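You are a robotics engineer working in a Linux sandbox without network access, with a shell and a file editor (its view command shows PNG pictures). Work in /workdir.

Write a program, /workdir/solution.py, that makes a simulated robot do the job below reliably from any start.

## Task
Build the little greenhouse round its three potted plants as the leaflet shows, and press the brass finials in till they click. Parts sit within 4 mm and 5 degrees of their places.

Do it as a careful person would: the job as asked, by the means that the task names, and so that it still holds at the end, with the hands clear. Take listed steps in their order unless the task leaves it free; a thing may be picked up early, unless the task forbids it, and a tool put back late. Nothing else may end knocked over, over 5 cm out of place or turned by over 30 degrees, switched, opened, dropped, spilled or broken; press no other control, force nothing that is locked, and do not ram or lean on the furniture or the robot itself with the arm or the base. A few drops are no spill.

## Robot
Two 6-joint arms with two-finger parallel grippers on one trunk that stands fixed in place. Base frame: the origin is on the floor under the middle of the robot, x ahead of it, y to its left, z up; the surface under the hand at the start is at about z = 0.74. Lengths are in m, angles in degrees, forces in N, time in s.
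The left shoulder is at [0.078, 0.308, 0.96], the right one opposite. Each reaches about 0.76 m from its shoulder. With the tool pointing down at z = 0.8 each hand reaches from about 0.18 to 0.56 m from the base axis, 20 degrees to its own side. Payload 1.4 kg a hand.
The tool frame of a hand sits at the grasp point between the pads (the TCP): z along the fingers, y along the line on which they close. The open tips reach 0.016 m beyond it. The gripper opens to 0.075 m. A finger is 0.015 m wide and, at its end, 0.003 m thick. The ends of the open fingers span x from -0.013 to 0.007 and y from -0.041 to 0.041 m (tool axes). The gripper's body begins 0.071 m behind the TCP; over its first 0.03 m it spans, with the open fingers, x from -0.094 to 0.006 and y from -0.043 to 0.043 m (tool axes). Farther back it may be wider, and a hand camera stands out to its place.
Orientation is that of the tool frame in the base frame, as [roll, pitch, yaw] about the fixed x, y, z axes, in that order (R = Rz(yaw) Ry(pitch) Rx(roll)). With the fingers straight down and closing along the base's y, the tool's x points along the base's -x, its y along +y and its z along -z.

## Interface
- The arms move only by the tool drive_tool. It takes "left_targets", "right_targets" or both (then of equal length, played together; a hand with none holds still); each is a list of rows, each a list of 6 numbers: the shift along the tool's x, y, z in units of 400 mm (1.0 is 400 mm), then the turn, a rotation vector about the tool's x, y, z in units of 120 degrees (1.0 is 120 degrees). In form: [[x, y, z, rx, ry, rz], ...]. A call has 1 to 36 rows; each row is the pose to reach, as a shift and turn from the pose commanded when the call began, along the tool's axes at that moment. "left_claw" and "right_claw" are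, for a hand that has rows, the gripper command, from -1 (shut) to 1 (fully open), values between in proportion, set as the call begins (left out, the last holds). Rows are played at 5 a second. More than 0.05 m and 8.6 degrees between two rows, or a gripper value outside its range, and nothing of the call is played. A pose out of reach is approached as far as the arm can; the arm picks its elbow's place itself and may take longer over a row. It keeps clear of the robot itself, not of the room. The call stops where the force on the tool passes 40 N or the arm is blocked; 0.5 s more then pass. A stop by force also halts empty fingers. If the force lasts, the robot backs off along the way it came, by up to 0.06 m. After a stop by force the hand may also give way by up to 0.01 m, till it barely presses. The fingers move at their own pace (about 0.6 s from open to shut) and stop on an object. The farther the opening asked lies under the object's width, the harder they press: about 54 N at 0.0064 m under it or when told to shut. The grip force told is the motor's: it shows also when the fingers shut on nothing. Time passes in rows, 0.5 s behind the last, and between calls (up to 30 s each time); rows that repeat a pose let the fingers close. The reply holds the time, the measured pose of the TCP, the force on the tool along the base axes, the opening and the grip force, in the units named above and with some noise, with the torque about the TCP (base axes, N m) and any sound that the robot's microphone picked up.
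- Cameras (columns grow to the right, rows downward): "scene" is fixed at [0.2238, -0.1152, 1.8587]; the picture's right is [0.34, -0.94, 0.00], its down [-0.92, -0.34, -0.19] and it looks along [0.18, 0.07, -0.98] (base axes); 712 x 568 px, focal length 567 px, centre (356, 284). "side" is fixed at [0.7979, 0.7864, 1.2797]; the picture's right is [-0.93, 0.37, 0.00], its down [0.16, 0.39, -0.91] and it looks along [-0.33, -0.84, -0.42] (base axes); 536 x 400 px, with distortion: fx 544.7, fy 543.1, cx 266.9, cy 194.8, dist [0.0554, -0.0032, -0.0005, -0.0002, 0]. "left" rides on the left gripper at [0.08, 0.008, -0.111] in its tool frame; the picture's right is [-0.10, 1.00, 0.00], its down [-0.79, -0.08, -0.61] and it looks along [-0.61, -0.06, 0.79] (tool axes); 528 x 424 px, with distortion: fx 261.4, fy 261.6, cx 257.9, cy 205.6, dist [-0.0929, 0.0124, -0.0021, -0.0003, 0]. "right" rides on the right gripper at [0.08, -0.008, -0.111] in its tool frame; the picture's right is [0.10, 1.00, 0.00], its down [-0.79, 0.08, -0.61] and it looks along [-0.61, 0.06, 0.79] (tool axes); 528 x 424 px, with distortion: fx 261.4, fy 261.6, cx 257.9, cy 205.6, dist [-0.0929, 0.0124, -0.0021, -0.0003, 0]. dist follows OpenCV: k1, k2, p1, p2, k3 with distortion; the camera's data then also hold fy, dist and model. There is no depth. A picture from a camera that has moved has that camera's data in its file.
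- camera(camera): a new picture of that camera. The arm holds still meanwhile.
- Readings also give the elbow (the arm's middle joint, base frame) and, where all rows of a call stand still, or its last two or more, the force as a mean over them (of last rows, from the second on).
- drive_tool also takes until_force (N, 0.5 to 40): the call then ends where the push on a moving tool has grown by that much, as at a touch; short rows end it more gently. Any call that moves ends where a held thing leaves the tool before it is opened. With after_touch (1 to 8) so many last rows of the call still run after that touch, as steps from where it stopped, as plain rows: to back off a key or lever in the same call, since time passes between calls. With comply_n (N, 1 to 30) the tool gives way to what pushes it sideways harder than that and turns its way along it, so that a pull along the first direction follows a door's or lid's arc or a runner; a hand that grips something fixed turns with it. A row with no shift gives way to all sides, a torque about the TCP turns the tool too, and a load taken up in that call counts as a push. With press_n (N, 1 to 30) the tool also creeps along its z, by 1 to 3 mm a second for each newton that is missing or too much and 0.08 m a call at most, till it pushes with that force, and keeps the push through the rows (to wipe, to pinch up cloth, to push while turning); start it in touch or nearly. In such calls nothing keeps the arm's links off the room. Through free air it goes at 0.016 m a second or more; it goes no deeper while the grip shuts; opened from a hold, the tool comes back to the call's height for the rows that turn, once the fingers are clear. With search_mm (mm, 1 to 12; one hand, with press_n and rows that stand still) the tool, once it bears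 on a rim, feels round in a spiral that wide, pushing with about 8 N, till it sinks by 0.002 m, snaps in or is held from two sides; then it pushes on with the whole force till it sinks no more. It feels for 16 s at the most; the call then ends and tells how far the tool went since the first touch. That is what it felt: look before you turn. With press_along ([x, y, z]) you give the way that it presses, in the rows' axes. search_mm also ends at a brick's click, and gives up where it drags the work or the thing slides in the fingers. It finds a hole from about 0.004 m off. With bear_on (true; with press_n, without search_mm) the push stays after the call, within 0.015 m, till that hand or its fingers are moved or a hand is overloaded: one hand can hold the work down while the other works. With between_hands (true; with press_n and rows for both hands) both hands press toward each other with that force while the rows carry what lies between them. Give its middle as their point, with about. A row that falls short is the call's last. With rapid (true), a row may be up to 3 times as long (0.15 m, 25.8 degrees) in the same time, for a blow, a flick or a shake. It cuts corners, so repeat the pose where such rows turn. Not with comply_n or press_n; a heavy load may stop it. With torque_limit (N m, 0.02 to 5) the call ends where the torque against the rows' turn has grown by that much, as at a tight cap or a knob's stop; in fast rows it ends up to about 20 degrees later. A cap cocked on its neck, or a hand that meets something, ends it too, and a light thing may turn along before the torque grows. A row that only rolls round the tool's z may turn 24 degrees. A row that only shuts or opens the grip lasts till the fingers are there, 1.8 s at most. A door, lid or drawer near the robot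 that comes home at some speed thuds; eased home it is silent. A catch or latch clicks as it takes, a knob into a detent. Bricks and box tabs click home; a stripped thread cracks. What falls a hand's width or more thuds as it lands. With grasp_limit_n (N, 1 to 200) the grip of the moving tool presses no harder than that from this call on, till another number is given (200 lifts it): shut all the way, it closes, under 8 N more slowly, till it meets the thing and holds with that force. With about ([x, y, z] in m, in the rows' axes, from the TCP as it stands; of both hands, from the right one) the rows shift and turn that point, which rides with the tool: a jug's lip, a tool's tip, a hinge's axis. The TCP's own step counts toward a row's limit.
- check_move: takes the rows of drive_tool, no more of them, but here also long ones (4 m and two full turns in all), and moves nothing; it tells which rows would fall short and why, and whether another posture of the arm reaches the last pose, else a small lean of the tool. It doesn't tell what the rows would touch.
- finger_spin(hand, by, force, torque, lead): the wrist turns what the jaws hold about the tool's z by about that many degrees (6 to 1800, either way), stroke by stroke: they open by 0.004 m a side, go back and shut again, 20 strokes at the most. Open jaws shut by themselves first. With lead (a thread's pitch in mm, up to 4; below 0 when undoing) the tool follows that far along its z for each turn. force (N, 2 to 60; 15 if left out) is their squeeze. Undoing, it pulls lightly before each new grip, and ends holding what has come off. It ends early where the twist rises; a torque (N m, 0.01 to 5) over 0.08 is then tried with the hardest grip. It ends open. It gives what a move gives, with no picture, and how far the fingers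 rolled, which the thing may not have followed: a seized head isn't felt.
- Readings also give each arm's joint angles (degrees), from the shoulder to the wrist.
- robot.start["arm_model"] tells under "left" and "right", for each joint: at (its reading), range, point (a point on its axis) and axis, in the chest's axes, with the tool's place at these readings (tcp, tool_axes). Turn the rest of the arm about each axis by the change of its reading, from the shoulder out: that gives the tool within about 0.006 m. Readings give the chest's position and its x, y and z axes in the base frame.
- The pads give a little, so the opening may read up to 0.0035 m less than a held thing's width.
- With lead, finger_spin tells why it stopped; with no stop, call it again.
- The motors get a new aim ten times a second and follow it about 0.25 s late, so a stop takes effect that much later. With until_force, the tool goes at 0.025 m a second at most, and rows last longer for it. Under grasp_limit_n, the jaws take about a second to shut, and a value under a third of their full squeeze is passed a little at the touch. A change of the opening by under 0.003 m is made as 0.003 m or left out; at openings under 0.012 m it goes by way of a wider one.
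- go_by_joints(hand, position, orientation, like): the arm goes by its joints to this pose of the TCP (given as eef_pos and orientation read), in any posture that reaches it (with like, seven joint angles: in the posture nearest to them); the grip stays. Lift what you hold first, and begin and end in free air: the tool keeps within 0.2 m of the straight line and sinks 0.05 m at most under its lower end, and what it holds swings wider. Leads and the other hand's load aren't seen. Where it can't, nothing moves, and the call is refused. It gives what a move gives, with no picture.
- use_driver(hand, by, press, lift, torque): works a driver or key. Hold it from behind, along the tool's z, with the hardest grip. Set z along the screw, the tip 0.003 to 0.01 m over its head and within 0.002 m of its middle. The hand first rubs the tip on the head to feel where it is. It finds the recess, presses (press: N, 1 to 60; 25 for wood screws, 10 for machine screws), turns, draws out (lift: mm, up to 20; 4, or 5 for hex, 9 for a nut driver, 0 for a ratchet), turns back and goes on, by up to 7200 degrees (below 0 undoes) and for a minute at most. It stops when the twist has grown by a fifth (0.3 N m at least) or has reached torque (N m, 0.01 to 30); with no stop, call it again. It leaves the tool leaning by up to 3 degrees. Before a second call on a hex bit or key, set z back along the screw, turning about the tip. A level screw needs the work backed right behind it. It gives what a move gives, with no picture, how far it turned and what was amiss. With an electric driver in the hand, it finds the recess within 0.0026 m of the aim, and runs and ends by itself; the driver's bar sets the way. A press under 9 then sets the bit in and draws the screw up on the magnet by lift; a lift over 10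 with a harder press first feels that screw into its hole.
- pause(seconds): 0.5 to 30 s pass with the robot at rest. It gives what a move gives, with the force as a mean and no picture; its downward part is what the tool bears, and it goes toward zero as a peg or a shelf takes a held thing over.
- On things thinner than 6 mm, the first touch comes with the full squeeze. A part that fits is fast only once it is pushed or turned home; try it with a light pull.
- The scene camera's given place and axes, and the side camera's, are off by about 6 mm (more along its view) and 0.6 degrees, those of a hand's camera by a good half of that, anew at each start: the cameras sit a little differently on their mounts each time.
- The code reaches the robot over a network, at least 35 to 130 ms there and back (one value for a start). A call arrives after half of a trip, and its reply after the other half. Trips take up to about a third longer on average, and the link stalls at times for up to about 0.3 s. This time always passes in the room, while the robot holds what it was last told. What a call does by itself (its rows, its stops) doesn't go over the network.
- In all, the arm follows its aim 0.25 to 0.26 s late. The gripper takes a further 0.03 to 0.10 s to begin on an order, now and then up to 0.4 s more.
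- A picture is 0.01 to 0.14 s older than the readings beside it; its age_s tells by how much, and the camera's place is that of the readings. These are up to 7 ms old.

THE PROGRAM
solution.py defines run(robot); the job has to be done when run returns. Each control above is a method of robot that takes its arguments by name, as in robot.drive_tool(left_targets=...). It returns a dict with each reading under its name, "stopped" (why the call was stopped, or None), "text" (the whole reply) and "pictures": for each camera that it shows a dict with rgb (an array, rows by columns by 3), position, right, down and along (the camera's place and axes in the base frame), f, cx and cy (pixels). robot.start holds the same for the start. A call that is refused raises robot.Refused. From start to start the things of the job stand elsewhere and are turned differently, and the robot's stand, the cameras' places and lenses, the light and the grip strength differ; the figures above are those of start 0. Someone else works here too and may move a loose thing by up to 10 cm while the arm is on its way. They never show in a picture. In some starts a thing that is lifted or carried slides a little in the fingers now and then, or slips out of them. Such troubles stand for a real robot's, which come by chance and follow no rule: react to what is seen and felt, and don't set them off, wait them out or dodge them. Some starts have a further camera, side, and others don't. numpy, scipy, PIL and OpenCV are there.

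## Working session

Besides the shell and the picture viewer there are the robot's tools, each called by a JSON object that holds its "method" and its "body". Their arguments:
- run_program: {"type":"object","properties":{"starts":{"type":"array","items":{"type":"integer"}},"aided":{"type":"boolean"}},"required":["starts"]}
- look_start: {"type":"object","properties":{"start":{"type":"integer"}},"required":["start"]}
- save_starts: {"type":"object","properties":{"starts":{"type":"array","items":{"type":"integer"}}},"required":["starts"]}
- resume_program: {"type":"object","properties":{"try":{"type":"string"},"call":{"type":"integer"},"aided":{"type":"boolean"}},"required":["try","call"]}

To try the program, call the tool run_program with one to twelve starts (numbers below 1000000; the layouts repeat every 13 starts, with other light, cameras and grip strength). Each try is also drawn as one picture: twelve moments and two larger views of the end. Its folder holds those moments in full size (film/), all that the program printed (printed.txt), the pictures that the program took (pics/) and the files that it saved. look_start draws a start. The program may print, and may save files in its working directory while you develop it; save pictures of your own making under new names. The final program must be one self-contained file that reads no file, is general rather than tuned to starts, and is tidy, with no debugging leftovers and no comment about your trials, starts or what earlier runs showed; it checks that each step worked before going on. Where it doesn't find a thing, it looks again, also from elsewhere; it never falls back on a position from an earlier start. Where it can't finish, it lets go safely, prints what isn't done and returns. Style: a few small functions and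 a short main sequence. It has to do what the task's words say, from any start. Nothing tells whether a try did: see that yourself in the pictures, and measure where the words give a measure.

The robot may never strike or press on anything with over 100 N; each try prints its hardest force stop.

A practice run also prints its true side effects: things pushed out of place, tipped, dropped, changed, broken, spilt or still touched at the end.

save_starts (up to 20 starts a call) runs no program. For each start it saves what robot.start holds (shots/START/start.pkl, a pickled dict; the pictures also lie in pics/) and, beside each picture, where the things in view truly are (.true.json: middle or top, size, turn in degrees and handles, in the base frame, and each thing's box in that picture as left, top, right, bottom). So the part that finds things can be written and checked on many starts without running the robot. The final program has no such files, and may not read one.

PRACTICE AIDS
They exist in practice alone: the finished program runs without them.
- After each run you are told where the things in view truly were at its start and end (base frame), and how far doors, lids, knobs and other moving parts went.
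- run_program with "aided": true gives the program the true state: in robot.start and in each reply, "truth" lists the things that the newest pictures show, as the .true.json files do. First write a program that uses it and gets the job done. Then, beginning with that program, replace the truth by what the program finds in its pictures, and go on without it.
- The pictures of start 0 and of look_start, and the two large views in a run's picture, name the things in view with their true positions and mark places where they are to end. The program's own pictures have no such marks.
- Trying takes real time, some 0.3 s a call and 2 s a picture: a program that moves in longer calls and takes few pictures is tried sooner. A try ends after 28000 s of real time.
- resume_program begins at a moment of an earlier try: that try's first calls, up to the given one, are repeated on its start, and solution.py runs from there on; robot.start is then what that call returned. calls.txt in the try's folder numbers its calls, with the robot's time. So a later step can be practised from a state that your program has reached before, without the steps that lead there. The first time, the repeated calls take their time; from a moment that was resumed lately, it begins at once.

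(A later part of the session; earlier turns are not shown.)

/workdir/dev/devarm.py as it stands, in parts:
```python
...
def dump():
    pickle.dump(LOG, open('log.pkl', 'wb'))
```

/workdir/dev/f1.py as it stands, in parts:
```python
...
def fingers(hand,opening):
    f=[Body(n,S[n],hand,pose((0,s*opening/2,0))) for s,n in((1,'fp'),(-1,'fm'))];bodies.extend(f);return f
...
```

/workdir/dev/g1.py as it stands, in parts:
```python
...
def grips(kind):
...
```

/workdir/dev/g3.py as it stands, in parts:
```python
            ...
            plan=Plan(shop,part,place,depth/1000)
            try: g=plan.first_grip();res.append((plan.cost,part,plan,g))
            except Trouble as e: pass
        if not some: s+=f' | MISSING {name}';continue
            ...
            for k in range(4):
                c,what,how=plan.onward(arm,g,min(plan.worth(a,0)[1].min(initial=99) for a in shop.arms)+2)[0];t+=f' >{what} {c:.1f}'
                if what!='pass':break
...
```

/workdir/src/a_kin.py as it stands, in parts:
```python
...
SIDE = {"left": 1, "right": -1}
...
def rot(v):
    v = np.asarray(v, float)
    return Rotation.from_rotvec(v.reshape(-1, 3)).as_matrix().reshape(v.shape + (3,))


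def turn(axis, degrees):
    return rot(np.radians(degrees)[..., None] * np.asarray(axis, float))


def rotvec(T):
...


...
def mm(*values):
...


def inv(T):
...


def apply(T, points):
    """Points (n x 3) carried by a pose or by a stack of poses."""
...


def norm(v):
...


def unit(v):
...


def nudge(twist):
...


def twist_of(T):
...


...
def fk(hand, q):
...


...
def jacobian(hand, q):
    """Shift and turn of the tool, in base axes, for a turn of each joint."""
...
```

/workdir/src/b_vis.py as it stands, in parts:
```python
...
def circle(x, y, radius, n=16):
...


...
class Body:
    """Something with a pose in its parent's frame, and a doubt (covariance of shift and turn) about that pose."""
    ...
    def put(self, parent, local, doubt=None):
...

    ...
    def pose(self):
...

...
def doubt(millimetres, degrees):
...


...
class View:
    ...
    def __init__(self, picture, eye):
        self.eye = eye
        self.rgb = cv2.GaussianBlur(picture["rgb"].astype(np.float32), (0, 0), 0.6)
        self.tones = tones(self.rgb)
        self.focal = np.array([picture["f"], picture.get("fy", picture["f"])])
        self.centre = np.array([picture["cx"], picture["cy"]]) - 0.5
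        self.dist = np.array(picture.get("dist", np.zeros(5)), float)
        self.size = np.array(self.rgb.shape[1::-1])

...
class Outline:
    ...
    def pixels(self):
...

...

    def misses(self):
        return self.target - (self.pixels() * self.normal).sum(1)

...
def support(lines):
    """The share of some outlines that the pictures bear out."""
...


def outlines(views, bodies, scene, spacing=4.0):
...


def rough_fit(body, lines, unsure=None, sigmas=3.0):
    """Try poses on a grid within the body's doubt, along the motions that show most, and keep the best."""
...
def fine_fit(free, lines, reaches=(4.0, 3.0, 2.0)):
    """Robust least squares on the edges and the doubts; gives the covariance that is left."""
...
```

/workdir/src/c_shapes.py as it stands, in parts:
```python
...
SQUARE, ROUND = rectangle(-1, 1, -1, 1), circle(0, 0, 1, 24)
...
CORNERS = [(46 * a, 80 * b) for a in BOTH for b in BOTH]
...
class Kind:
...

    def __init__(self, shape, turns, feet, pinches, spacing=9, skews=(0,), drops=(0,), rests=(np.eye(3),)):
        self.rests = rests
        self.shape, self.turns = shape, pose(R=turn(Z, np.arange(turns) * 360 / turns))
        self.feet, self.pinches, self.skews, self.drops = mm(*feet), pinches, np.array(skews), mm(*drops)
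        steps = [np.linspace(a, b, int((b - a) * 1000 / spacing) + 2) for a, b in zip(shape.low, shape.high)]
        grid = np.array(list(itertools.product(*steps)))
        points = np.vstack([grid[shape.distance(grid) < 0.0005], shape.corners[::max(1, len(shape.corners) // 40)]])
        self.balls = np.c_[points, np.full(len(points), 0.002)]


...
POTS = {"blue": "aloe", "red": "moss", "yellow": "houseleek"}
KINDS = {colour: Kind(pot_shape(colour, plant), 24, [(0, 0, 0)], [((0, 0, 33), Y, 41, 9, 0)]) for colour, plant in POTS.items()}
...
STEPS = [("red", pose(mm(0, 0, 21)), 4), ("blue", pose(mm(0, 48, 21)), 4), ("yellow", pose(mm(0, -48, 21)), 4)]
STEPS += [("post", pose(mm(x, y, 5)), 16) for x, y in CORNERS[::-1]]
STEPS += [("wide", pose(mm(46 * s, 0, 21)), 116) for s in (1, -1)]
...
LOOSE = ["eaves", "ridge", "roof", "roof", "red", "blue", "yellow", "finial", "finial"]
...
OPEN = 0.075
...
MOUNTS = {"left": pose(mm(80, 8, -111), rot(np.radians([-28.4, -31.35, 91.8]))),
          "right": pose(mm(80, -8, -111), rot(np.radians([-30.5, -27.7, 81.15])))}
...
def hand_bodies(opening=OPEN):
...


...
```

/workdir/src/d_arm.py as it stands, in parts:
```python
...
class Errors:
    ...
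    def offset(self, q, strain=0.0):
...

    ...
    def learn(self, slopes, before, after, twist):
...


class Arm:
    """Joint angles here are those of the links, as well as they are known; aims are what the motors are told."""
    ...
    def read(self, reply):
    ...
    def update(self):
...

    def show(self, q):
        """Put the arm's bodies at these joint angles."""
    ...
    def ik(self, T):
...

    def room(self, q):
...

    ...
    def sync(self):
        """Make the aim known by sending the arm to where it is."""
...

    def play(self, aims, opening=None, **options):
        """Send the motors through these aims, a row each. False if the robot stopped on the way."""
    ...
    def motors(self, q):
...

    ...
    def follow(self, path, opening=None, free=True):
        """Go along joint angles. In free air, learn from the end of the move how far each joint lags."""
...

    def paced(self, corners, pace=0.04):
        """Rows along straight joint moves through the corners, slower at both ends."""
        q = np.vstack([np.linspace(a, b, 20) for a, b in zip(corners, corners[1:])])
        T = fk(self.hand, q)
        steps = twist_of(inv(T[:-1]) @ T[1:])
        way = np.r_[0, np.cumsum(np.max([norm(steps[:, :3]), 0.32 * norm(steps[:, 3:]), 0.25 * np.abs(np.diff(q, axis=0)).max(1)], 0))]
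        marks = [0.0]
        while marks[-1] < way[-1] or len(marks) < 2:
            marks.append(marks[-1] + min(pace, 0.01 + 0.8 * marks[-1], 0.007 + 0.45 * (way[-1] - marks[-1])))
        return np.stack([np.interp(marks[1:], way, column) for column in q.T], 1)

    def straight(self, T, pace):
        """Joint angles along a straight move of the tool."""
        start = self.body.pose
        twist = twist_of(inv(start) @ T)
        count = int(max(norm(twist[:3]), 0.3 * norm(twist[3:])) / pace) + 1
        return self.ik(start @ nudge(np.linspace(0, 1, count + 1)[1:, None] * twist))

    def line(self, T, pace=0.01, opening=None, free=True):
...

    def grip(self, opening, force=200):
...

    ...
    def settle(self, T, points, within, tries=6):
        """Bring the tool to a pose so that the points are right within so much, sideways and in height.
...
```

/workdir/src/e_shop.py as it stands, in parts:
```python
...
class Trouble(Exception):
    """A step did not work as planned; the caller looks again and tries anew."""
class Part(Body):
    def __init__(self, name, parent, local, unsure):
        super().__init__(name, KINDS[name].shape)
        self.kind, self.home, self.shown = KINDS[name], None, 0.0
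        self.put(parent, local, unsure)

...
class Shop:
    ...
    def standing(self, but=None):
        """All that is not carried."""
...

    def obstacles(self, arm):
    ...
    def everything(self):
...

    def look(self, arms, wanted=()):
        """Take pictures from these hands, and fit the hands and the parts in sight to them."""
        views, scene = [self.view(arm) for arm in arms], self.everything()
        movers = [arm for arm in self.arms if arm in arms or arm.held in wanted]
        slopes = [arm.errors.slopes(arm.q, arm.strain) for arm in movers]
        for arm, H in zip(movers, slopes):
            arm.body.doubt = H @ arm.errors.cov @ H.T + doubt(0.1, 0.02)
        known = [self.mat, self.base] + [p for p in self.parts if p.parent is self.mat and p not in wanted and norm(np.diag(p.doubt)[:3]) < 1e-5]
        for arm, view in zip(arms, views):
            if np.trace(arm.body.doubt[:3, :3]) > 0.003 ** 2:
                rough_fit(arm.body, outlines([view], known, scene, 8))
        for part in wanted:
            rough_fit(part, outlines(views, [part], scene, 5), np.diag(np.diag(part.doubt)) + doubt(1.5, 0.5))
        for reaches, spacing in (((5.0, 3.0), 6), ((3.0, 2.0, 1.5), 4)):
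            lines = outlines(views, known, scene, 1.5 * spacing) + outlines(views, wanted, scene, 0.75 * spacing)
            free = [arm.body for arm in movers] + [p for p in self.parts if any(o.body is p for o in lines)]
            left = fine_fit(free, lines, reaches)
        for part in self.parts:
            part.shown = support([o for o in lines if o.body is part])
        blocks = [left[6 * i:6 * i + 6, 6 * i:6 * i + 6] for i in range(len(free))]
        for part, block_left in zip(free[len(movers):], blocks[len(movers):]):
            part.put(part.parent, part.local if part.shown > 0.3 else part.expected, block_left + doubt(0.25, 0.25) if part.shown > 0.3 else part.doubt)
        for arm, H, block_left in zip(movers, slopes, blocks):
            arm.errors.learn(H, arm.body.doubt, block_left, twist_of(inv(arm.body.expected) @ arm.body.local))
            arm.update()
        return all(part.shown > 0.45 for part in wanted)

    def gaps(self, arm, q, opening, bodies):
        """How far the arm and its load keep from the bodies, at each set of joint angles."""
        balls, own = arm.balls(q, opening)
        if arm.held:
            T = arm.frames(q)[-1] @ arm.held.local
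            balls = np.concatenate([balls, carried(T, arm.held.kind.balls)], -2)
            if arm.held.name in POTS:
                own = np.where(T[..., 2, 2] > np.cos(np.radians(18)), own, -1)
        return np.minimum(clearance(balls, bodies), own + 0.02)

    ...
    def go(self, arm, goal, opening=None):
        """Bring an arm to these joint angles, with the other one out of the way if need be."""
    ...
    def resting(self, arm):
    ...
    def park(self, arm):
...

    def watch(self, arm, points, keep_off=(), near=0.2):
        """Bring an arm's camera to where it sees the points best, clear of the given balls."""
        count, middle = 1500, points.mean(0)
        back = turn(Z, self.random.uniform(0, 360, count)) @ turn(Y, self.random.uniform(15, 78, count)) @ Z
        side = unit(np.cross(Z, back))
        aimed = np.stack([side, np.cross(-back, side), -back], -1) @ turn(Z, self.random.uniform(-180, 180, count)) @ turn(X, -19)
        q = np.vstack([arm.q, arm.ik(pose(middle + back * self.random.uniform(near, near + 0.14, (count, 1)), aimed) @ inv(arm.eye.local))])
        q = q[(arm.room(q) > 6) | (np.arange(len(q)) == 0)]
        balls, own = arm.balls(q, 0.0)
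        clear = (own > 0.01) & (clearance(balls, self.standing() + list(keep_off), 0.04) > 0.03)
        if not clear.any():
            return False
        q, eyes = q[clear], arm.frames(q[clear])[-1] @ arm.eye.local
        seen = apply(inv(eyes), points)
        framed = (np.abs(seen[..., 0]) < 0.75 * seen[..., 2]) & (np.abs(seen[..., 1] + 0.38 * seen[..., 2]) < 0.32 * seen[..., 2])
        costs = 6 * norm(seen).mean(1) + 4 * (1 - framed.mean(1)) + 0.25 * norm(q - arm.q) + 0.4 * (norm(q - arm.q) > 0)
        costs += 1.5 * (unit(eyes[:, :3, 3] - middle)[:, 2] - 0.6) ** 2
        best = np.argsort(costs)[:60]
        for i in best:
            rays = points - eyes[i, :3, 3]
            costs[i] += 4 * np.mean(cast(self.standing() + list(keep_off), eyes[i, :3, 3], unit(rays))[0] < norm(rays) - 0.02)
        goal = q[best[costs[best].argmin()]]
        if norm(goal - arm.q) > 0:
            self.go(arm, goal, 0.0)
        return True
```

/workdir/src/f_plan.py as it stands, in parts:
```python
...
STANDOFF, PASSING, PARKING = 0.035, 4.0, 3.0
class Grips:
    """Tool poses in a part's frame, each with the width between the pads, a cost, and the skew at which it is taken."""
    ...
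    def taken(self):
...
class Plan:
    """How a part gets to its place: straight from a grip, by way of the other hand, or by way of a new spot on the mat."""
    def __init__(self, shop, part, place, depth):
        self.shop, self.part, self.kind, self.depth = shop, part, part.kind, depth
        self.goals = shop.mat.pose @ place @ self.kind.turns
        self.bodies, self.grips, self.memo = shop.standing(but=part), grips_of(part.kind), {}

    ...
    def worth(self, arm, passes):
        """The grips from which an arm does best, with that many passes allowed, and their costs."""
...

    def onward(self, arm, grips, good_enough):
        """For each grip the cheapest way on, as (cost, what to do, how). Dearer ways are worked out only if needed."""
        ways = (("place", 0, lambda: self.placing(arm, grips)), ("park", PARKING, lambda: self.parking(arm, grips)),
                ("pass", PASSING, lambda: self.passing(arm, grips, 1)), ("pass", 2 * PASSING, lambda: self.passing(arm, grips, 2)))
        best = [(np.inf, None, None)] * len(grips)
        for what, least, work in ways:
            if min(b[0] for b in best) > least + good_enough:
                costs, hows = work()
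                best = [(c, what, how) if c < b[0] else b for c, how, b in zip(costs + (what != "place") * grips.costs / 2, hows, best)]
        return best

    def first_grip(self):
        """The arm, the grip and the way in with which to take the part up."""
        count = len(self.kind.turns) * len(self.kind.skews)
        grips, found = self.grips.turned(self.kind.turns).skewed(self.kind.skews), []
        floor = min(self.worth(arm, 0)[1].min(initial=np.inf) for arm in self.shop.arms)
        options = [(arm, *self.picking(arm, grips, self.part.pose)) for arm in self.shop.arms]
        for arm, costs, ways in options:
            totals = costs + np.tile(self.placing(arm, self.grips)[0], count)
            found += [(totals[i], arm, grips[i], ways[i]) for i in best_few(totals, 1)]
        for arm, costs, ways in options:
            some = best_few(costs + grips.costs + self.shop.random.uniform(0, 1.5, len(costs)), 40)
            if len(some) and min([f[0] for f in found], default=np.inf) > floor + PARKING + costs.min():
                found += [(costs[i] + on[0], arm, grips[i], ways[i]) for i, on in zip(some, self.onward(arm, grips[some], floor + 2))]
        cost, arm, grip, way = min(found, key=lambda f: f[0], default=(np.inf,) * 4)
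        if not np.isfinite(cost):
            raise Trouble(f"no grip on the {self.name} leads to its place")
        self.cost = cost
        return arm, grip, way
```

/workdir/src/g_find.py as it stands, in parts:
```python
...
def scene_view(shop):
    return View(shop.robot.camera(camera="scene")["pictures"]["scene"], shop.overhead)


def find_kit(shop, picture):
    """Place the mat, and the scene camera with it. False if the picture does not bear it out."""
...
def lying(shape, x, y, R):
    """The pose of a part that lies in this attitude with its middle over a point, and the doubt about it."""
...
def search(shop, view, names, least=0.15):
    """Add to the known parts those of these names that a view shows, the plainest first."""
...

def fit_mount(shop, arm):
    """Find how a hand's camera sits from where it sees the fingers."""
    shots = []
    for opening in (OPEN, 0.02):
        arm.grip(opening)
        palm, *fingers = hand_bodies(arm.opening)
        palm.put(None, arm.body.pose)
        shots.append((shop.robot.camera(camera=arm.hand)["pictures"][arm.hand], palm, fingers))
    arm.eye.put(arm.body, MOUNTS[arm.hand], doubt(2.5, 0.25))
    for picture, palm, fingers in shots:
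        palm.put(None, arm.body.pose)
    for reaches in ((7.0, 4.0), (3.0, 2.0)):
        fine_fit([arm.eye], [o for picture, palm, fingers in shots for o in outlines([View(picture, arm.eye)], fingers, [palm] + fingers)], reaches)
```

```bash
cd /workdir && python - <<'EOF'
s=open('/workdir/src/g_find.py').read()
a=s.index("def fit_mount")
s=s[:a]+'''def fit_mount(shop, arm):
    """Find how a hand's camera sits from where it sees the fingers."""
    shots = []
    for opening in (OPEN, 0.02):
        arm.grip(opening)
        shots.append((shop.view(arm), hand_bodies(arm.opening)))
    for _, (palm, *_) in shots:
        palm.put(None, arm.body.pose)
    arm.eye.put(arm.body, MOUNTS[arm.hand], doubt(2.5, 0.25))
    for reaches in ((7.0, 4.0), (3.0, 2.0)):
        fine_fit([arm.eye], [o for view, hand in shots for o in outlines([view], hand[1:], hand)], reaches)


def get_bearings(shop, arm):
    """Learn an arm's errors by looking at the kit from a few sides."""
    for i, middle in enumerate([mm(-20, 60 * SIDE[arm.hand], 20), mm(-90, 200, 20), mm(-40, 0, 20)]):
        shop.watch(arm, apply(shop.mat.pose, middle + mm((-90, -120, 0), (90, 120, 0), (-90, 120, 0), (90, -120, 0))), near=0.3 - 0.03 * i)
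        if i == 0:
            fit_mount(shop, arm)
        shop.look([arm])
    shop.park(arm)


def survey(shop):
    for arm in shop.arms:
        arm.sync()
        arm.follow(arm.paced(np.array([arm.q, shop.resting(arm)])))
    if not any(find_kit(shop, shop.robot.camera(camera="scene")["pictures"]["scene"]) for _ in range(3)):
        raise Trouble("the kit is not in sight")
    search(shop, scene_view(shop), LOOSE)
    for arm in shop.arms:
        get_bearings(shop, arm)


def spare(shop, name):
    return [p for p in shop.parts if p.name == name and p.home is None]


def hunt(shop, name):
    """Look for a missing part: from overhead with the arms out of the way, then with the hand cameras over the mat."""
    for arm in shop.arms:
        shop.park(arm)
    search(shop, scene_view(shop), [name])
    for y, x in itertools.product((300, 130, -40, -200, -340), (-170, 10)):
        arm = shop.arms[y < 0]
        if not spare(shop, name) and shop.watch(arm, apply(shop.mat.pose, mm(x, y, 0) + np.c_[90 * SQUARE, np.zeros(4)] / 1000), near=0.24, steep=0.95):
            shop.look([arm])
            search(shop, shop.view(arm), [name], 0.25)
    if not spare(shop, name):
        shop.mirages.clear()
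        raise Trouble(f"no {name} is in sight")
'''
open('/workdir/src/g_find.py','w').write(s)

s=open('/workdir/src/e_shop.py').read()
s=s.replace("keep_off=(), near=0.2):","keep_off=(), near=0.2, steep=0.6):").replace("[:, 2] - 0.6) ** 2","[:, 2] - steep) ** 2")
s=s.replace("self.random.uniform(15, 78, count)","self.random.uniform(5, 80, count)")
a=s.index("    def look(");b=s.index("    def gaps(")
s=s[:a]+'''    def look(self, arms, wanted=None):
        """Take pictures from these hands, and fit the hands and the parts in sight to them. True if the wanted part shows."""
        views, scene = [self.view(arm) for arm in arms], self.everything()
        movers = [arm for arm in self.arms if arm in arms or (wanted and arm.held is wanted)]
        slopes = [arm.errors.slopes(arm.q, arm.strain) for arm in movers]
        for arm, H in zip(movers, slopes):
            arm.body.doubt = H @ arm.errors.cov @ H.T + doubt(0.1, 0.02)
        known = [self.mat, self.base] + [p for p in self.parts if p.parent is self.mat and p is not wanted]
        for arm, view in zip(arms, views):
            rough_fit(arm.body, outlines([view], known, scene, 8))
            lines = outlines([view], known, scene, 8)
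            fine_fit([arm.body], lines, (5.0, 3.0))
            if support(lines) < 0.25:
                arm.body.local, view.lost = arm.body.expected, True
        if wanted:
            self.make_out(wanted, views, scene)
        for reaches, spacing in (((3.0,), 6), ((2.0, 1.5), 4)):
            lines = outlines([v for v in views if not v.lost], known, scene, 1.5 * spacing) + outlines(views, [wanted] * bool(wanted), scene, 0.6 * spacing)
            parts = [p for p in self.parts if any(o.body is p for o in lines)]
            left = fine_fit([arm.body for arm in movers] + parts, lines, reaches)
        blocks = [left[i:i + 6, i:i + 6] for i in range(0, len(left), 6)]
        for part in self.parts:
            part.shown = support([o for o in lines if o.body is part])
        for part, rest in zip(parts, blocks[len(movers):]):
            part.put(part.parent, *((part.local, rest + doubt(0.2, 0.2)) if part.shown > 0.35 else (part.expected, part.doubt)))
        for arm, H, rest in zip(movers, slopes, blocks):
            arm.errors.learn(H, arm.body.doubt, rest, twist_of(inv(arm.body.expected) @ arm.body.local))
            arm.update()
        return bool(wanted) and wanted.shown > 0.4

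    def make_out(self, part, views, scene):
        """Get a part near its pose in the pictures. One that lies may also be the other way round."""
        middle, tries = apply(part.local, part.shape.middle)[0], []
        reversible = part.parent is self.mat and part.name == "finial" and abs(part.local[2, 2]) < 0.5
        for start in [part.local] + [pose(middle, turn(Z, 180)) @ pose(-middle) @ part.local] * int(reversible):
            part.put(part.parent, start, part.doubt)
            rough_fit(part, outlines(views, [part], scene, 3), part.doubt + doubt(1.5, 1.0))
            lines = outlines(views, [part], scene, 3)
            fine_fit([part], lines, (4.0, 2.5))
            tries.append((support(lines), start, part.local))
        _, part.expected, part.local = max(tries, key=lambda t: t[0])

'''+s[b:]
open('/workdir/src/e_shop.py','w').write(s)

s=open('/workdir/src/b_vis.py').read()
s=s.replace("        self.eye = eye\n","        self.eye, self.lost = eye, False\n")
open('/workdir/src/b_vis.py','w').write(s)

s=open('/workdir/src/d_arm.py').read()
a=s.index("    def paced(");b=s.index("    def straight(")
s=s[:a]+'''    def paced(self, corners, pace=0.04):
        """Rows along straight joint moves through the corners, slower at each of them."""
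        rows = []
        for start, end in zip(corners, corners[1:]):
            T = fk(self.hand, np.linspace(start, end, 12))
            steps = twist_of(inv(T[:-1]) @ T[1:])
            way = max(norm(steps[:, :3]).sum(), 0.32 * norm(steps[:, 3:]).sum(), 0.25 * np.abs(end - start).max(), 1e-6)
            done = 0.0
            while done < way:
                done += min(pace, 0.012 + 0.8 * done, 0.008 + 0.5 * (way - done))
                rows.append(start + min(done / way, 1) * (end - start))
        return np.array(rows)

'''+s[b:]
s=s.replace('''    def misses(self''','''    def relax(self):
        """Take the strain out of the joints, so that nothing springs when the fingers let go."""
        return self.play([self.motors(self.q) + (self.lag[0] - self.lag[1]) / 2] * 2)

    def ghost(self, T):
        """Bodies that stand for the arm with its tool at another pose."""
        self.show(self.ik(T))
        bodies = [Body(b.name, b.shape, None, b.pose) for b in self.bodies]
        self.show(self.q)
        return bodies

    def misses(self''')
open('/workdir/src/d_arm.py','w').write(s)
s=open('/workdir/src/c_shapes.py').read()
s=s.replace("for x, y in CORNERS[::-1]]","for x, y in ((46, -80), (-46, -80), (46, 80), (-46, 80))]")
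open('/workdir/src/c_shapes.py','w').write(s)
s=open('/workdir/src/f_plan.py').read()
s=s.replace("self.shop, self.part, self.kind, self.depth = shop, part, part.kind, depth","self.shop, self.part, self.kind, self.place, self.depth = shop, part, part.kind, place, depth")
s=s.replace('''    def onward(self, arm, grips, good_enough):
        """For each grip the cheapest way on, as (cost, what to do, how). Dearer ways are worked out only if needed."""
''','''    def least(self):
        return min(self.worth(arm, 0)[1].min(initial=np.inf) for arm in self.shop.arms)

    def onward(self, arm, grips):
        """For each grip the cheapest way on, as (cost, what to do, how). Dearer ways are worked out only if needed."""
''').replace("> least + good_enough:","> least + self.least() + 1 or not least:").replace("self.onward(arm, grips[some], floor + 2)","self.onward(arm, grips[some])")
s=s.replace("        floor = min(self.worth(arm, 0)[1].min(initial=np.inf) for arm in self.shop.arms)\n","").replace("> floor + PARKING + costs.min()","> self.least() + PARKING + costs.min()")
open('/workdir/src/f_plan.py','w').write(s)
EOF
sed -i 's/plan.onward(arm,g,min(plan.worth(a,0)\[1\].min(initial=99) for a in shop.arms)+2)/plan.onward(arm,g)/' dev/g3.py
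cat > src/h_work.py <<'EOF'


# ---------------------------------------------------------------- taking, passing and setting parts

TIPS = mm((0, 0, 10))


def raised(T, height):
    return pose(height * Z) @ T


def held_grip(arm):
    return Grips(inv(arm.held.local)[None], np.array([arm.held.width]), np.zeros(1))


def attach(arm, part, grip):
    """Hang a part on the hand that has shut on it. The pads centre it and turn it square."""
    slip = twist_of(inv(arm.body.pose) @ part.pose @ grip.poses[0]) * (1, 0, 1, 0, 1, 0)
    part.put(arm.body, nudge(slip) @ inv(grip.poses[0]), doubt(1.2, 1.5))
    arm.held, part.width, part.home = part, grip.widths[0], None


def detach(shop, arm):
    part, arm.held = arm.held, None
    part.put(shop.mat, inv(shop.mat.pose) @ part.pose, doubt(1.5, 2))
    return part


def forget(shop, part):
    shop.parts.remove(part)
    for arm in shop.arms:
        arm.held = None if arm.held is part else arm.held


def check_hold(shop, arm):
    if arm.opening < arm.held.width - 0.005:
        name = arm.held.name
        forget(shop, arm.held)
        raise Trouble(f"the {name} has slipped out")


def reach_round(shop, arm, part, grip, way, eyes):
    """Bring the open fingers round a part, looking again at each stage."""
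    for distance in (STANDOFF, 0.012, 0.0):
        before = part.pose
        for _ in range(2):
            T = pose(distance * way) @ part.pose @ grip.taken()[0]
            if arm.room(arm.ik(T)) < 0 or not arm.line(T):
                raise Trouble(f"cannot get at the {part.name}")
            if distance == 0:
                return arm.settle(T, TIPS, (0.0012, 0.0012, 0.03))
            shop.look(eyes, part)
            if norm(arm.misses(pose(distance * way) @ part.pose @ grip.taken()[0], TIPS))[0] < 0.004:
                break


def take(shop, part, arm, grip, way):
    """Pick a part up. False if it turns out to lie so differently that the grip has to be chosen anew."""
    opening, before = grip.opening()[0], part.pose
    starts = arm.ik(pose(np.array([[0.03], [0.015], [0]]) * unit(way + Z) + STANDOFF * way) @ part.pose @ grip.taken()[0])
    gaps = np.where(arm.room(starts) > 2, shop.gaps(arm, starts, opening, shop.standing()), -1)
    shop.go(arm, starts[np.minimum(gaps, 0.015).argmax()], opening)
    if not (shop.look([arm], part) or shop.look([arm], part)):
        shop.mirages.append(part.middle())
        forget(shop, part)
        raise Trouble(f"the {part.name} is not where it was seen")
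    if norm(apply(part.pose, part.kind.feet) - apply(before, part.kind.feet)).max() > 0.008:
        return False
    reach_round(shop, arm, part, grip, way, [arm])
    arm.grip(0.0, 8 if grip.skews[0] else 200)
    attach(arm, part, grip)
    arm.line(raised(arm.body.pose, 0.032), 0.008)
    if grip.skews[0]:
        arm.grip(0.0)
    check_hold(shop, arm)
    return True


def let_go(shop, arm):
    """Open the fingers and draw them off by the way with the most room."""
    arm.relax()
    opening = min(arm.held.width + 0.011, OPEN)
    arm.grip(opening)
    part, T = detach(shop, arm), arm.body.pose
    ways = np.array([unit(k * Z - (1 - k) * T[:3, 2] + 1e-6) for k in (0.5, 0.75, 0.25, 1, 0)])
    q = arm.ik(pose(ways[:, None] * STANDOFF * np.array([0.2, 0.45, 0.7, 1])[:, None]) @ T)
    gaps = shop.gaps(arm, q, opening, shop.obstacles(arm))
    way = ways[(gaps.min(1) + 0.1 * gaps.mean(1) + 0.002 * np.minimum(arm.room(q).min(1) - 2, 0)).argmax()]
    arm.line(pose(STANDOFF * way) @ T, 0.007)
    return part


def fitting_pose(shop, part, goal, depth, height):
    """The pose of a part at some height over its goal, moved as the parts that take it are moved from their own places."""
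    mates = [p for p in shop.parts if p.home is not None and p.name not in POTS]
    feet, shifts = apply(raised(goal, height), part.kind.feet), []
    for foot, entry in zip(feet, apply(raised(goal, depth), part.kind.feet)):
        gaps = [m.shape.distance(apply(inv(shop.mat.pose @ m.home), entry))[0] for m in mates]
        mate = mates[np.argmin(gaps)] if min(gaps, default=1) < 0.012 else None
        shifts.append(apply(mate.pose @ inv(shop.mat.pose @ mate.home), foot)[0] - foot if mate else 0 * foot)
    middle, shifts = feet.mean(0), np.array(shifts)
    levers = np.cross(np.eye(3), (feet - middle)[:, None]).transpose(0, 2, 1).reshape(-1, 3)
    tilt = np.linalg.solve(levers.T @ levers + 1e-4 * np.eye(3), levers.T @ shifts.ravel())
    return pose(middle + shifts.mean(0), rot(tilt)) @ pose(-middle) @ raised(goal, height)


def sink(arm, T, feet, within, tries=5):
    """Lower the held part to a tool pose; where it catches, bear on it a little more and work it round."""
    for k in range(tries):
        path = arm.straight(raised(T, -0.001 - 0.002 * k), 0.002 if norm(arm.misses(T, feet)).max() < 0.02 else 0.007)
        if k:
            J = np.linalg.inv(jacobian(arm.hand, path[-1])[:3, :3])
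            ring = (turn(Z, np.arange(0, 720, 45)) @ X) * np.r_[np.linspace(0.4, 1, 8), np.linspace(1, 0, 8)][:, None] * 0.0007 * k
            path = np.vstack([path, path[-1] + np.c_[ring @ J.T, np.zeros((len(ring), 3))]])
        arm.follow(path, free=False)
        if arm.misses(T, feet)[:, 2].min() > -within:
            return True
    return False


def set_in_place(shop, arm, plan, goal, drop):
    """Line the held part up over its place under both cameras, lower it in and let go. True if it then sits right."""
    part, other, depth = arm.held, shop.other(arm), plan.depth
    feet = lambda: apply(part.local, part.kind.feet)
    tool = lambda height: fitting_pose(shop, part, goal, depth, height) @ inv(part.local)
    shop.go(arm, arm.ik(tool(depth + 0.015)))
    check_hold(shop, arm)
    points = np.vstack([apply(raised(goal, depth + h), part.kind.feet) for h in (0, 0.012)] + [apply(raised(goal, depth), part.shape.middle)])
    ghosts = arm.bodies + [b for h in (0, depth / 2) for b in arm.ghost(tool(h))] + arm.ghost(tool(0) @ pose(-STANDOFF * Z))
    eyes = [arm] + [other] * shop.watch(other, points, ghosts)
    part.doubt = part.doubt + doubt(1.5, 2.5)
    for height in (0.008, 0.004, 0.003, 0.003):
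        if not shop.look(eyes, part) and not shop.look(eyes, part):
            raise Trouble(f"the {part.name} does not show in the hand")
        miss = arm.misses(tool(depth + height), feet())
        if height < 0.004 and norm(miss[:, :2]).max() < 2 * part.kind.leeway:
            break
        arm.settle(tool(depth + height), feet(), (part.kind.leeway * (1 + (height > 0.004)), 0.0015, 0.015))
    arm.settle(tool(depth + 0.001), feet(), (part.kind.leeway, 0.0012, 0.02))
    if not (sink(arm, tool(max(depth - 0.007, drop)), feet(), 0.0025) and sink(arm, tool(drop), feet(), 0.0012)):
        shop.look(eyes, part)
        if arm.misses(tool(drop), feet())[:, 2].min() < -0.0025:
            arm.line(tool(depth + 0.015), 0.006, free=False)
            raise Trouble(f"the {part.name} does not go in")
    let_go(shop, arm)
    part.put(shop.mat, inv(shop.mat.pose) @ fitting_pose(shop, part, goal, depth, 0), doubt(1.5, 1.5))
    if not shop.look(eyes, part):
        forget(shop, part)
        raise Trouble(f"the {part.name} is not at its place")
    corners = part.shape.corners
    if norm(apply(part.pose, corners) - apply(goal, corners)).max() < 0.004:
        part.home = inv(shop.mat.pose) @ goal
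    return part.home is not None


def set_down(shop, arm, spot):
    """Lay the held part on a free spot of the mat."""
    part = arm.held
    shop.go(arm, arm.ik(raised(spot, 0.025) @ inv(part.local)))
    shop.look([arm], part)
    check_hold(shop, arm)
    T, middle = spot @ inv(part.local), apply(part.local, part.shape.middle)
    arm.line(raised(T, 0.004))
    sink(arm, T, middle, 0.001, 1)
    let_go(shop, arm)
    part.put(shop.mat, *lying(part.shape, *apply(part.local, part.shape.middle)[0, :2], (inv(shop.mat.pose) @ spot)[:3, :3]))


def hand_over(shop, arm, plan, grip):
    """Pass the held part to the other hand."""
    part, other = arm.held, shop.other(arm)
    meetings = plan.meetings(arm, 3000)
    takes = meetings @ part.local @ grip.poses[0]
    poses = [(arm, meetings), (arm, meetings @ pose(-0.05 * Z)), (other, takes), (other, takes @ pose(-0.05 * Z))]
    costs = -np.minimum(np.min([a.room(a.ik(T)) for a, T in poses], 0), 25) + 6 * norm(arm.ik(meetings) - arm.q)
    if part.name in POTS:
        costs += 1000 * ((meetings @ part.local)[:, 2, 2] < 0.97)
    for i in np.argsort(costs)[:60]:
        q = [a.ik(T[i]) for a, T in poses]
        if min(a.room(j) for (a, _), j in zip(poses, q)) > 4 and shop.gaps(arm, np.array(q[:2]), arm.opening, shop.standing()).min() > 0.025 \
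                and shop.gaps(other, np.array(q[2:]), 0.03, shop.standing()).min() > 0.025 \
                and shop.gaps(other, np.array(q[2:]), 0.03, arm.ghost(meetings[i])).min() > 0.008:
            break
    else:
        raise Trouble("the hands find no place to meet")
    shop.go(arm, q[0])
    check_hold(shop, arm)
    shop.go(other, q[3], grip.opening()[0])
    part.doubt = part.doubt + doubt(1.5, 2.5)
    if not (shop.look([other, arm], part) or shop.look([other, arm], part)):
        raise Trouble(f"the {part.name} does not show in the hand")
    reach_round(shop, other, part, grip, -takes[i, :3, 2], [other, arm])
    other.grip(0.0)
    if other.opening < grip.widths[0] - 0.005:
        other.line(other.body.pose @ pose(-0.05 * Z), opening=grip.opening()[0])
        raise Trouble(f"the {other.hand} hand has missed the {part.name}")
    opening, arm.held = part.width + 0.016, None
    attach(other, part, grip)
    arm.grip(min(opening, OPEN))
    arm.line(arm.body.pose @ pose(-0.05 * Z))
    shop.park(arm)


def choose(shop, name, place, depth):
    """The spare part of a name that is easiest to bring to a place: its plan, and the arm, grip and way to take it with."""
    if not spare(shop, name):
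        hunt(shop, name)
    plans = [Plan(shop, part, place, depth) for part in spare(shop, name)]
    cost, plan, *first = min((plan.first_grip() for plan in plans), key=lambda f: f[0])
    if not np.isfinite(cost):
        raise Trouble(f"no grip on the {name} leads to its place")
    return plan, first


def fit(shop, name, place, depth):
    """Do one step of the leaflet, trying again after whatever goes wrong. True if the part sits."""
    for _ in range(16):
        arm = next((a for a in shop.arms if a.held), None)
        try:
            if arm is None:
                plan, first = choose(shop, name, place, depth)
                take(shop, plan.part, *first)
                continue
            _, what, how = plan.onward(arm, held_grip(arm))[0]
            if what == "pass":
                hand_over(shop, arm, plan, how)
            elif what == "park":
                set_down(shop, arm, how)
            elif what is None:
                raise Trouble(f"this grip on the {name} leads nowhere")
            elif set_in_place(shop, arm, plan, *how):
                return True
        except Trouble as trouble:
            print(f"Trying again: {trouble}.")
    return False
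EOF
python - <<'EOF'
s=open('/workdir/src/f_plan.py').read()
a=s.index("        cost, arm, grip, way = min(found")
s=s[:a]+'''        cost, *first = min(found, key=lambda f: f[0], default=(np.inf,))
        return cost, self, *first
'''
s=s.replace('"""The arm, the grip and the way in with which to take the part up."""','"""The cost of this plan, the plan, and the arm, the grip and the way in with which to take the part up."""')
open('/workdir/src/f_plan.py','w').write(s)
s=open('/workdir/dev/g3.py').read()
s=s.replace("""            try: g=plan.first_grip();res.append((plan.cost,part,plan,g))
            except Trouble as e: pass""","""            c,_,*g=plan.first_grip()
            if np.isfinite(c): res.append((c,part,plan,g))""")
open('/workdir/dev/g3.py','w').write(s)
s=open('/workdir/src/c_shapes.py').read()
s=s.replace("rests=(np.eye(3),)):\n        self.rests = rests","rests=(np.eye(3),), leeway=0.6):\n        self.rests, self.leeway = rests, leeway / 1000")
open('/workdir/src/c_shapes.py','w').write(s)
s=open('/workdir/src/e_shop.py').read()
s=s.replace("self.kind, self.home, self.shown = KINDS[name], None, 0.0","self.kind, self.home, self.shown, self.width = KINDS[name], None, 0.0, 0.0")
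open('/workdir/src/e_shop.py','w').write(s)
EOF
cat > dev/harness.py <<'EOF'
# ---- development harness
import pickle, time, os, traceback, json
np.set_printoptions(precision=1, suppress=True, linewidth=200)
CFG = json.load(open('/workdir/dev/cfg.json'))
class Rec:
    def __init__(s, robot): s.r, s.n, s.start, s.t, s.log, s.Refused = robot, 0, robot.start, 0, [], robot.Refused
    def __getattr__(s, name):
        def f(**k):
            r = getattr(s.r, name)(**k); s.n += 1; s.t = r.get('time', s.t)
            if name == 'camera': s.last = r
            else:
                s.log.append((s.n, name, k, {a: b for a, b in r.items() if a != 'pictures'}))
                if r['stopped'] or 'sound' in r['text'].lower() or 'click' in r['text'] or 'thud' in r['text']: say('  REPLY', r['stopped'], [l for l in r['text'].split('\n') if 'sound' in l.lower() or 'click' in l or 'thud' in l])
            return r
        return f
def say(*a): print(f'[{REC.n}]', *a, flush=True)
def snapshot(shop):
    par = lambda p: 'mat' if p.parent is shop.mat else [a.body for a in shop.arms].index(p.parent)
    return pickle.dumps(dict(n=REC.n if REC else 0, mat=shop.mat.local, over=shop.overhead.local, mirages=shop.mirages, random=shop.random,
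        parts=[(p.name, par(p), {k: v for k, v in vars(p).items() if k not in ('parent', 'shape', 'kind')}) for p in shop.parts],
        arms=[(a.errors.mean, a.errors.cov, a.eye.local, a.lag, a.reading, a.aim, a.opening) for a in shop.arms]))
def restore(shop, blob):
    d = pickle.loads(blob); shop.mat.put(None, d['mat']); shop.overhead = Body('scene', None, None, d['over']); shop.mirages = d['mirages']; shop.random = d['random']; shop.parts = []
    for a, (m, c, e, lag, a.reading, a.aim, a.opening) in zip(shop.arms, d['arms']):
        a.errors.mean[:] = m; a.errors.cov = c; a.eye.put(a.body, e); a.lag = lag; a.held = None; a.update()
    for n, par, v in d['parts']:
        p = Part(n, shop.mat if par == 'mat' else shop.arms[par].body, np.eye(4), None); vars(p).update(v); shop.parts.append(p)
        if par != 'mat': shop.arms[par].held = p
    return d['n']
def overlay(view, bodies, scene, s=2):
    im = cv2.resize(np.clip(view.raw[..., ::-1], 0, 255).astype(np.uint8), None, fx=s, fy=s, interpolation=cv2.INTER_CUBIC)
    for o in outlines([view], bodies, scene, 4):
        for u in o.pixels(): cv2.circle(im, tuple(((u + .5) * s * 16 - 8).astype(int)), 8, (255, 0, 255), -1, cv2.LINE_AA, 4)
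    return im
U = np.array([1000] * 3 + [57.3] * 3)
def based(T0, T1): return np.r_[T1[:3, 3] - T0[:3, 3], rotvec(T1 @ inv(T0))] * U
REC = None
def instrument():
    look0, view0 = Shop.look, Shop.view
    def view(self, arm):
        v = view0(self, arm); v.pic = REC.last['pictures'][arm.hand]; v.raw = v.pic['rgb']; self.views.append(v); return v
    def look(self, arms, wanted=None):
        self.views = []; blob = snapshot(self); A = [a.body.pose for a in arms]; P = wanted.local if wanted else None
        ok = look0(self, arms, wanted); sc = self.everything()
        say('  look', *[f'{a.hand[0]}{"LOST" * v.lost} {based(T, a.body.pose)}' for a, T, v in zip(arms, A, self.views)], f'{wanted.name} {wanted.shown:.2f} {twist_of(inv(P) @ wanted.local) * U} sd {np.sqrt(np.diag(wanted.doubt)) * U}' if wanted else '')
        if CFG.get('pics', 1):
            pickle.dump((blob, [a.hand for a in arms], self.parts.index(wanted) if wanted else None, [{**v.pic, 'rgb': cv2.imencode('.png', v.raw)[1]} for v in self.views]), open(f'look{REC.n:04d}.pkl', 'wb'))
            cv2.imwrite(f'look{REC.n:04d}.jpg', np.hstack([overlay(v, [self.mat, self.base] + self.parts, sc)[:600] for v in self.views]))
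        return ok
    Shop.look, Shop.view = look, view
    def wrap(name, note):
        f0 = globals()[name]
        def f(*a, **k):
            if note: say(name, note(*a))
            return f0(*a, **k)
        globals()[name] = f
    tilt = lambda T: np.degrees(np.arccos(np.clip(-T[2, 2], -1, 1))).round()
    wrap('take', lambda shop, part, arm, grip, way: (part.name, arm.hand, 'at', part.local[:3, 3] * 1000, 'tilt', tilt(part.pose @ grip.poses[0]), 'skew', grip.skews[0], grip.poses[0, :3, 3] * 1000))
    wrap('set_in_place', lambda shop, arm, plan, goal, drop: (arm.hand, 'opening', round(arm.opening * 1000, 1), 'tilt', tilt(goal @ inv(arm.held.local)), 'drop', drop))
    wrap('hand_over', lambda shop, arm, plan, grip: arm.hand); wrap('set_down', lambda shop, arm, spot: (arm.hand, spot[:3, 3] * 1000))
    sink0, settle0 = sink, Arm.settle
    def sink1(arm, T, feet, *a):
        n = REC.n; ok = sink0(arm, T, feet, *a); say('  sink', ok, REC.n - n, (arm.misses(T, feet) * 1000).round(1).tolist(), 'F', arm.force); return ok
    def settle1(arm, T, feet, *a):
        n = REC.n; ok = settle0(arm, T, feet, *a); say('  settle', ok, REC.n - n, (arm.misses(T, feet).mean(0) * 1000), based(arm.body.pose, T)[3:]); return ok
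    globals()['sink'] = sink1; Arm.settle = settle1
def run(robot):
    global REC
    REC = Rec(robot); instrument(); shop = Shop(REC); shop.views = []; t0 = time.time()
    try:
        if CFG.get('resume'): REC.n = restore(shop, open(CFG['resume'], 'rb').read())
        else:
            survey(shop)
            for a in shop.arms: say(a.hand, 'offsets', np.degrees(a.errors.offset(a.reading)), 'stand', a.errors.mean[:6] * U, 'lag', np.degrees(a.lag).ravel())
        first = sum(p.home is not None for p in shop.parts)
        if CFG.get('extra'): exec(open(CFG['extra']).read(), globals(), locals()); return
        for i, (name, place, depth) in list(enumerate(STEPS))[first:CFG.get('until', 99)]:
            open(f'step{i:02d}_{REC.n}.pkl', 'wb').write(snapshot(shop)); say(f'=== {i} {name} t={REC.t:.0f} real={time.time() - t0:.0f}')
            if not fit(shop, name, place, depth / 1000): say('FAILED'); break
            p = [p for p in shop.parts if p.home is not None and norm(p.home[:3, 3] - place[:3, 3]) < 1e-4][0]; say('DONE', name, based(p.home, p.local))
        else: open(f'step{i + 1:02d}_{REC.n}.pkl', 'wb').write(snapshot(shop))
    except Exception: traceback.print_exc(file=__import__('sys').stdout)
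    finally: pickle.dump(REC.log, open('log.pkl', 'wb'))
EOF
echo '{"until":4}' > dev/cfg.json; python dev/build.py dev/harness.py && python -c "import solution"
```

```text
(no output)
```

{"method": "run_program", "body": {"starts": [1]}}

```text
start 1: the program ran to its end; ended at 319 s after 206 calls; force stops 0; side effects: none; picture: runs/010_start1/film.png
truly, at the start (base frame, m): small aloe pot middle [0.343, -0.107, 0.778], turned -30.0 degrees; small moss pot middle [0.261, 0.081, 0.778], turned -154.0 degrees; small houseleek pot middle [0.302, -0.008, 0.778], turned 85.0 degrees; corner post middle [0.56, 0.35, 0.816], turned -90.0 degrees; corner post middle [0.5, 0.35, 0.816], turned -90.0 degrees; corner post middle [0.44, 0.35, 0.816], turned -90.0 degrees; corner post middle [0.38, 0.35, 0.816], turned -90.0 degrees; wide pane middle [0.57, 0.21, 0.798], turned -90.0 degrees; narrow pane middle [0.466, 0.21, 0.798], turned -90.0 degrees; wide pane middle [0.518, 0.21, 0.798], turned -90.0 degrees; narrow pane middle [0.414, 0.21, 0.798], turned -90.0 degrees; eaves frame middle [0.525, -0.27, 0.755], turned -90.0 degrees; ridge bar middle [0.347, -0.375, 0.758], turned 0.0 degrees; gable middle [0.355, 0.21, 0.776], turned -90.0 degrees; roof pane middle [0.395, -0.24, 0.758], turned -90.0 degrees; gable middle [0.295, 0.21, 0.776], turned -90.0 degrees
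truly, at the end (base frame, m): small aloe pot middle [0.459, 0.035, 0.799], turned -44.0 degrees; small moss pot middle [0.462, -0.016, 0.799], turned -31.0 degrees; small houseleek pot middle [0.461, -0.061, 0.799], turned 98.0 degrees; corner post middle [0.56, 0.35, 0.816], turned -90.0 degrees; corner post middle [0.5, 0.35, 0.816], turned -90.0 degrees; corner post middle [0.44, 0.35, 0.816], turned -90.0 degrees; corner post middle [0.506, -0.095, 0.82], turned 179.0 degrees; wide pane middle [0.57, 0.21, 0.798], turned -90.0 degrees; narrow pane middle [0.466, 0.21, 0.798], turned -90.0 degrees; wide pane middle [0.518, 0.21, 0.798], turned -90.0 degrees; narrow pane middle [0.414, 0.21, 0.798], turned -90.0 degrees; eaves frame middle [0.525, -0.27, 0.755], turned -90.0 degrees; ridge bar middle [0.347, -0.375, 0.758], turned 0.0 degrees; gable middle [0.355, 0.21, 0.776], turned -90.0 degrees; roof pane middle [0.395, -0.24, 0.758], turned -90.0 degrees; gable middle [0.295, 0.21, 0.776], turned -90.0 degrees
0.2] sd [0.4 0.6 0.3 0.7 0.5 1.7]
[142]   settle False 6 [0.6 0.4 1.7] [-0.   0.1  0. ]
[144]   look r [-0.9 -0.6 -0.7 -0.1  0.1  0. ] l [-0.2  0.2 -0.3 -0.   0.1  0. ] yellow 0.57 [-0.   0.1  0.1  0.2  0.   0.2] sd [0.3 0.6 0.3 0.6 0.4 1.5]
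[146]   settle True 2 [ 0.3 -0.3  0. ] [-0.2  0.2 -0.5]
[148]   look r [ 0.2  0.9  0.6  0.1 -0.1  0.1] l [ 0.2  0.2  0.2 -0.  -0.   0. ] yellow 0.60 [-0.   0.   0.   0.1 -0.   0.1] sd [0.3 0.5 0.3 0.6 0.4 1.3]
[154]   settle False 6 [0.5 0.1 2.3] [-0.2 -0.1  0. ]
[154]   settle True 0 [0.5 0.1 0.3] [-0.2 -0.1  0. ]
[155]   sink True 1 [[-1.2, -1.2, -0.6]] F [-1.8 -1.   4. ]
[156]   sink True 1 [[-1.2, -1.4, -0.9]] F [-4.9 -2.  -0.7]
[161]   look r [-0.4 -0.  -0.1 -0.   0.  -0.1] l [-0.   0.2  0.1  0.  -0.  -0. ] yellow 0.71 [ 0.9  0.7  0.7 -0.3  0.6  0.1] sd [0.6 0.9 0.4 0.9 0.8 1.4]
[161] DONE yellow [ 0.7  0.9  0.7 -0.4  0.5  0.1]
[161] === 3 post t=243 real=181
[161] take ('post', 'left', 'at', array([-80.2, 365. ,   1.1]), 'tilt', np.float64(37.0), 'skew', np.int64(0), array([-0. , -1.8, 77.4]))
[163]   look l [ 2.5 -3.3 -0.4 -0.4 -0.2 -0.4] post 0.93 [-0.1 -0.3  0.6  0.5 -0.2 -0.3] sd [0.3 0.7 0.5 0.6 0.2 0.7]
[165]   look l [ 0.3 -0.2 -0.1 -0.1  0.   0. ] post 0.86 [-0.  -0.2  0.3  0.4 -0.  -0.1] sd [0.3 0.6 0.4 0.6 0.2 0.7]
[167]   look l [ 0.1 -0.1 -0.1  0.   0.1 -0. ] post 0.81 [-0.  -0.1  0.   0.   0.  -0. ] sd [0.3 0.5 0.3 0.5 0.2 0.7]
[168]   settle True 0 [ 0.2 -0.4  0.4] [0.1 0.  0. ]
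[170] set_in_place ('left', 'opening', 17.2, 'tilt', np.float64(37.0), 'drop', np.float64(0.0))
[175]   look l [-1.5 -0.5 -1.   0.1  0.2 -0.3] r [ 0.5 -0.1  0.   0.1 -0.  -0.1] post 0.70 [-0.1  0.9 -0.8 -0.3 -0.   1.1] sd [0.3 0.5 0.5 0.5 0.2 1.5]
[181]   settle False 6 [-1.7  1.5 -4.2] [-0.4 -0.7 -0.3]
[183]   look l [ 0.   0.3 -0.8  0.   0.1  0. ] r [-0.3 -0.2 -0.4 -0.   0.1 -0. ] post 0.71 [-0.   0.1  0.   0.1  0.   0.1] sd [0.3 0.4 0.4 0.4 0.2 1.2]
[189]   settle False 6 [ 0.1 -0.5  2.7] [-1.2 -1.1 -0.2]
[191]   look l [-0.2  0.1 -1.   0.   0.1 -0. ] r [-0.  -0.1 -0.2 -0.   0.  -0. ] post 0.74 [ 0.   0.1  0.2  0.   0.  -0.3] sd [0.3 0.3 0.3 0.4 0.2 0.9]
[197]   settle False 6 [ 0.  -0.2  1.1] [-1.2 -1.2 -0.1]
[199]   sink True 2 [[0.1, -0.0, -0.2]] F [ 1.3 -1.1  0.9]
[201]   sink True 2 [[0.6, 0.4, -0.6]] F [-2.3  2.9  0.6]
[206]   look l [-0.1 -0.2 -0.8  0.1 -0.  -0. ] r [-0.2  0.2 -0.1 -0.   0.   0. ] post 0.80 [ 0.   0.1  0.2 -0.   0.1 -0.4] sd [0.3 0.4 0.4 0.4 0.3 1. ]
[206] DONE post [ 0.1 -0.   0.2  0.1  0.  -0.4]
```

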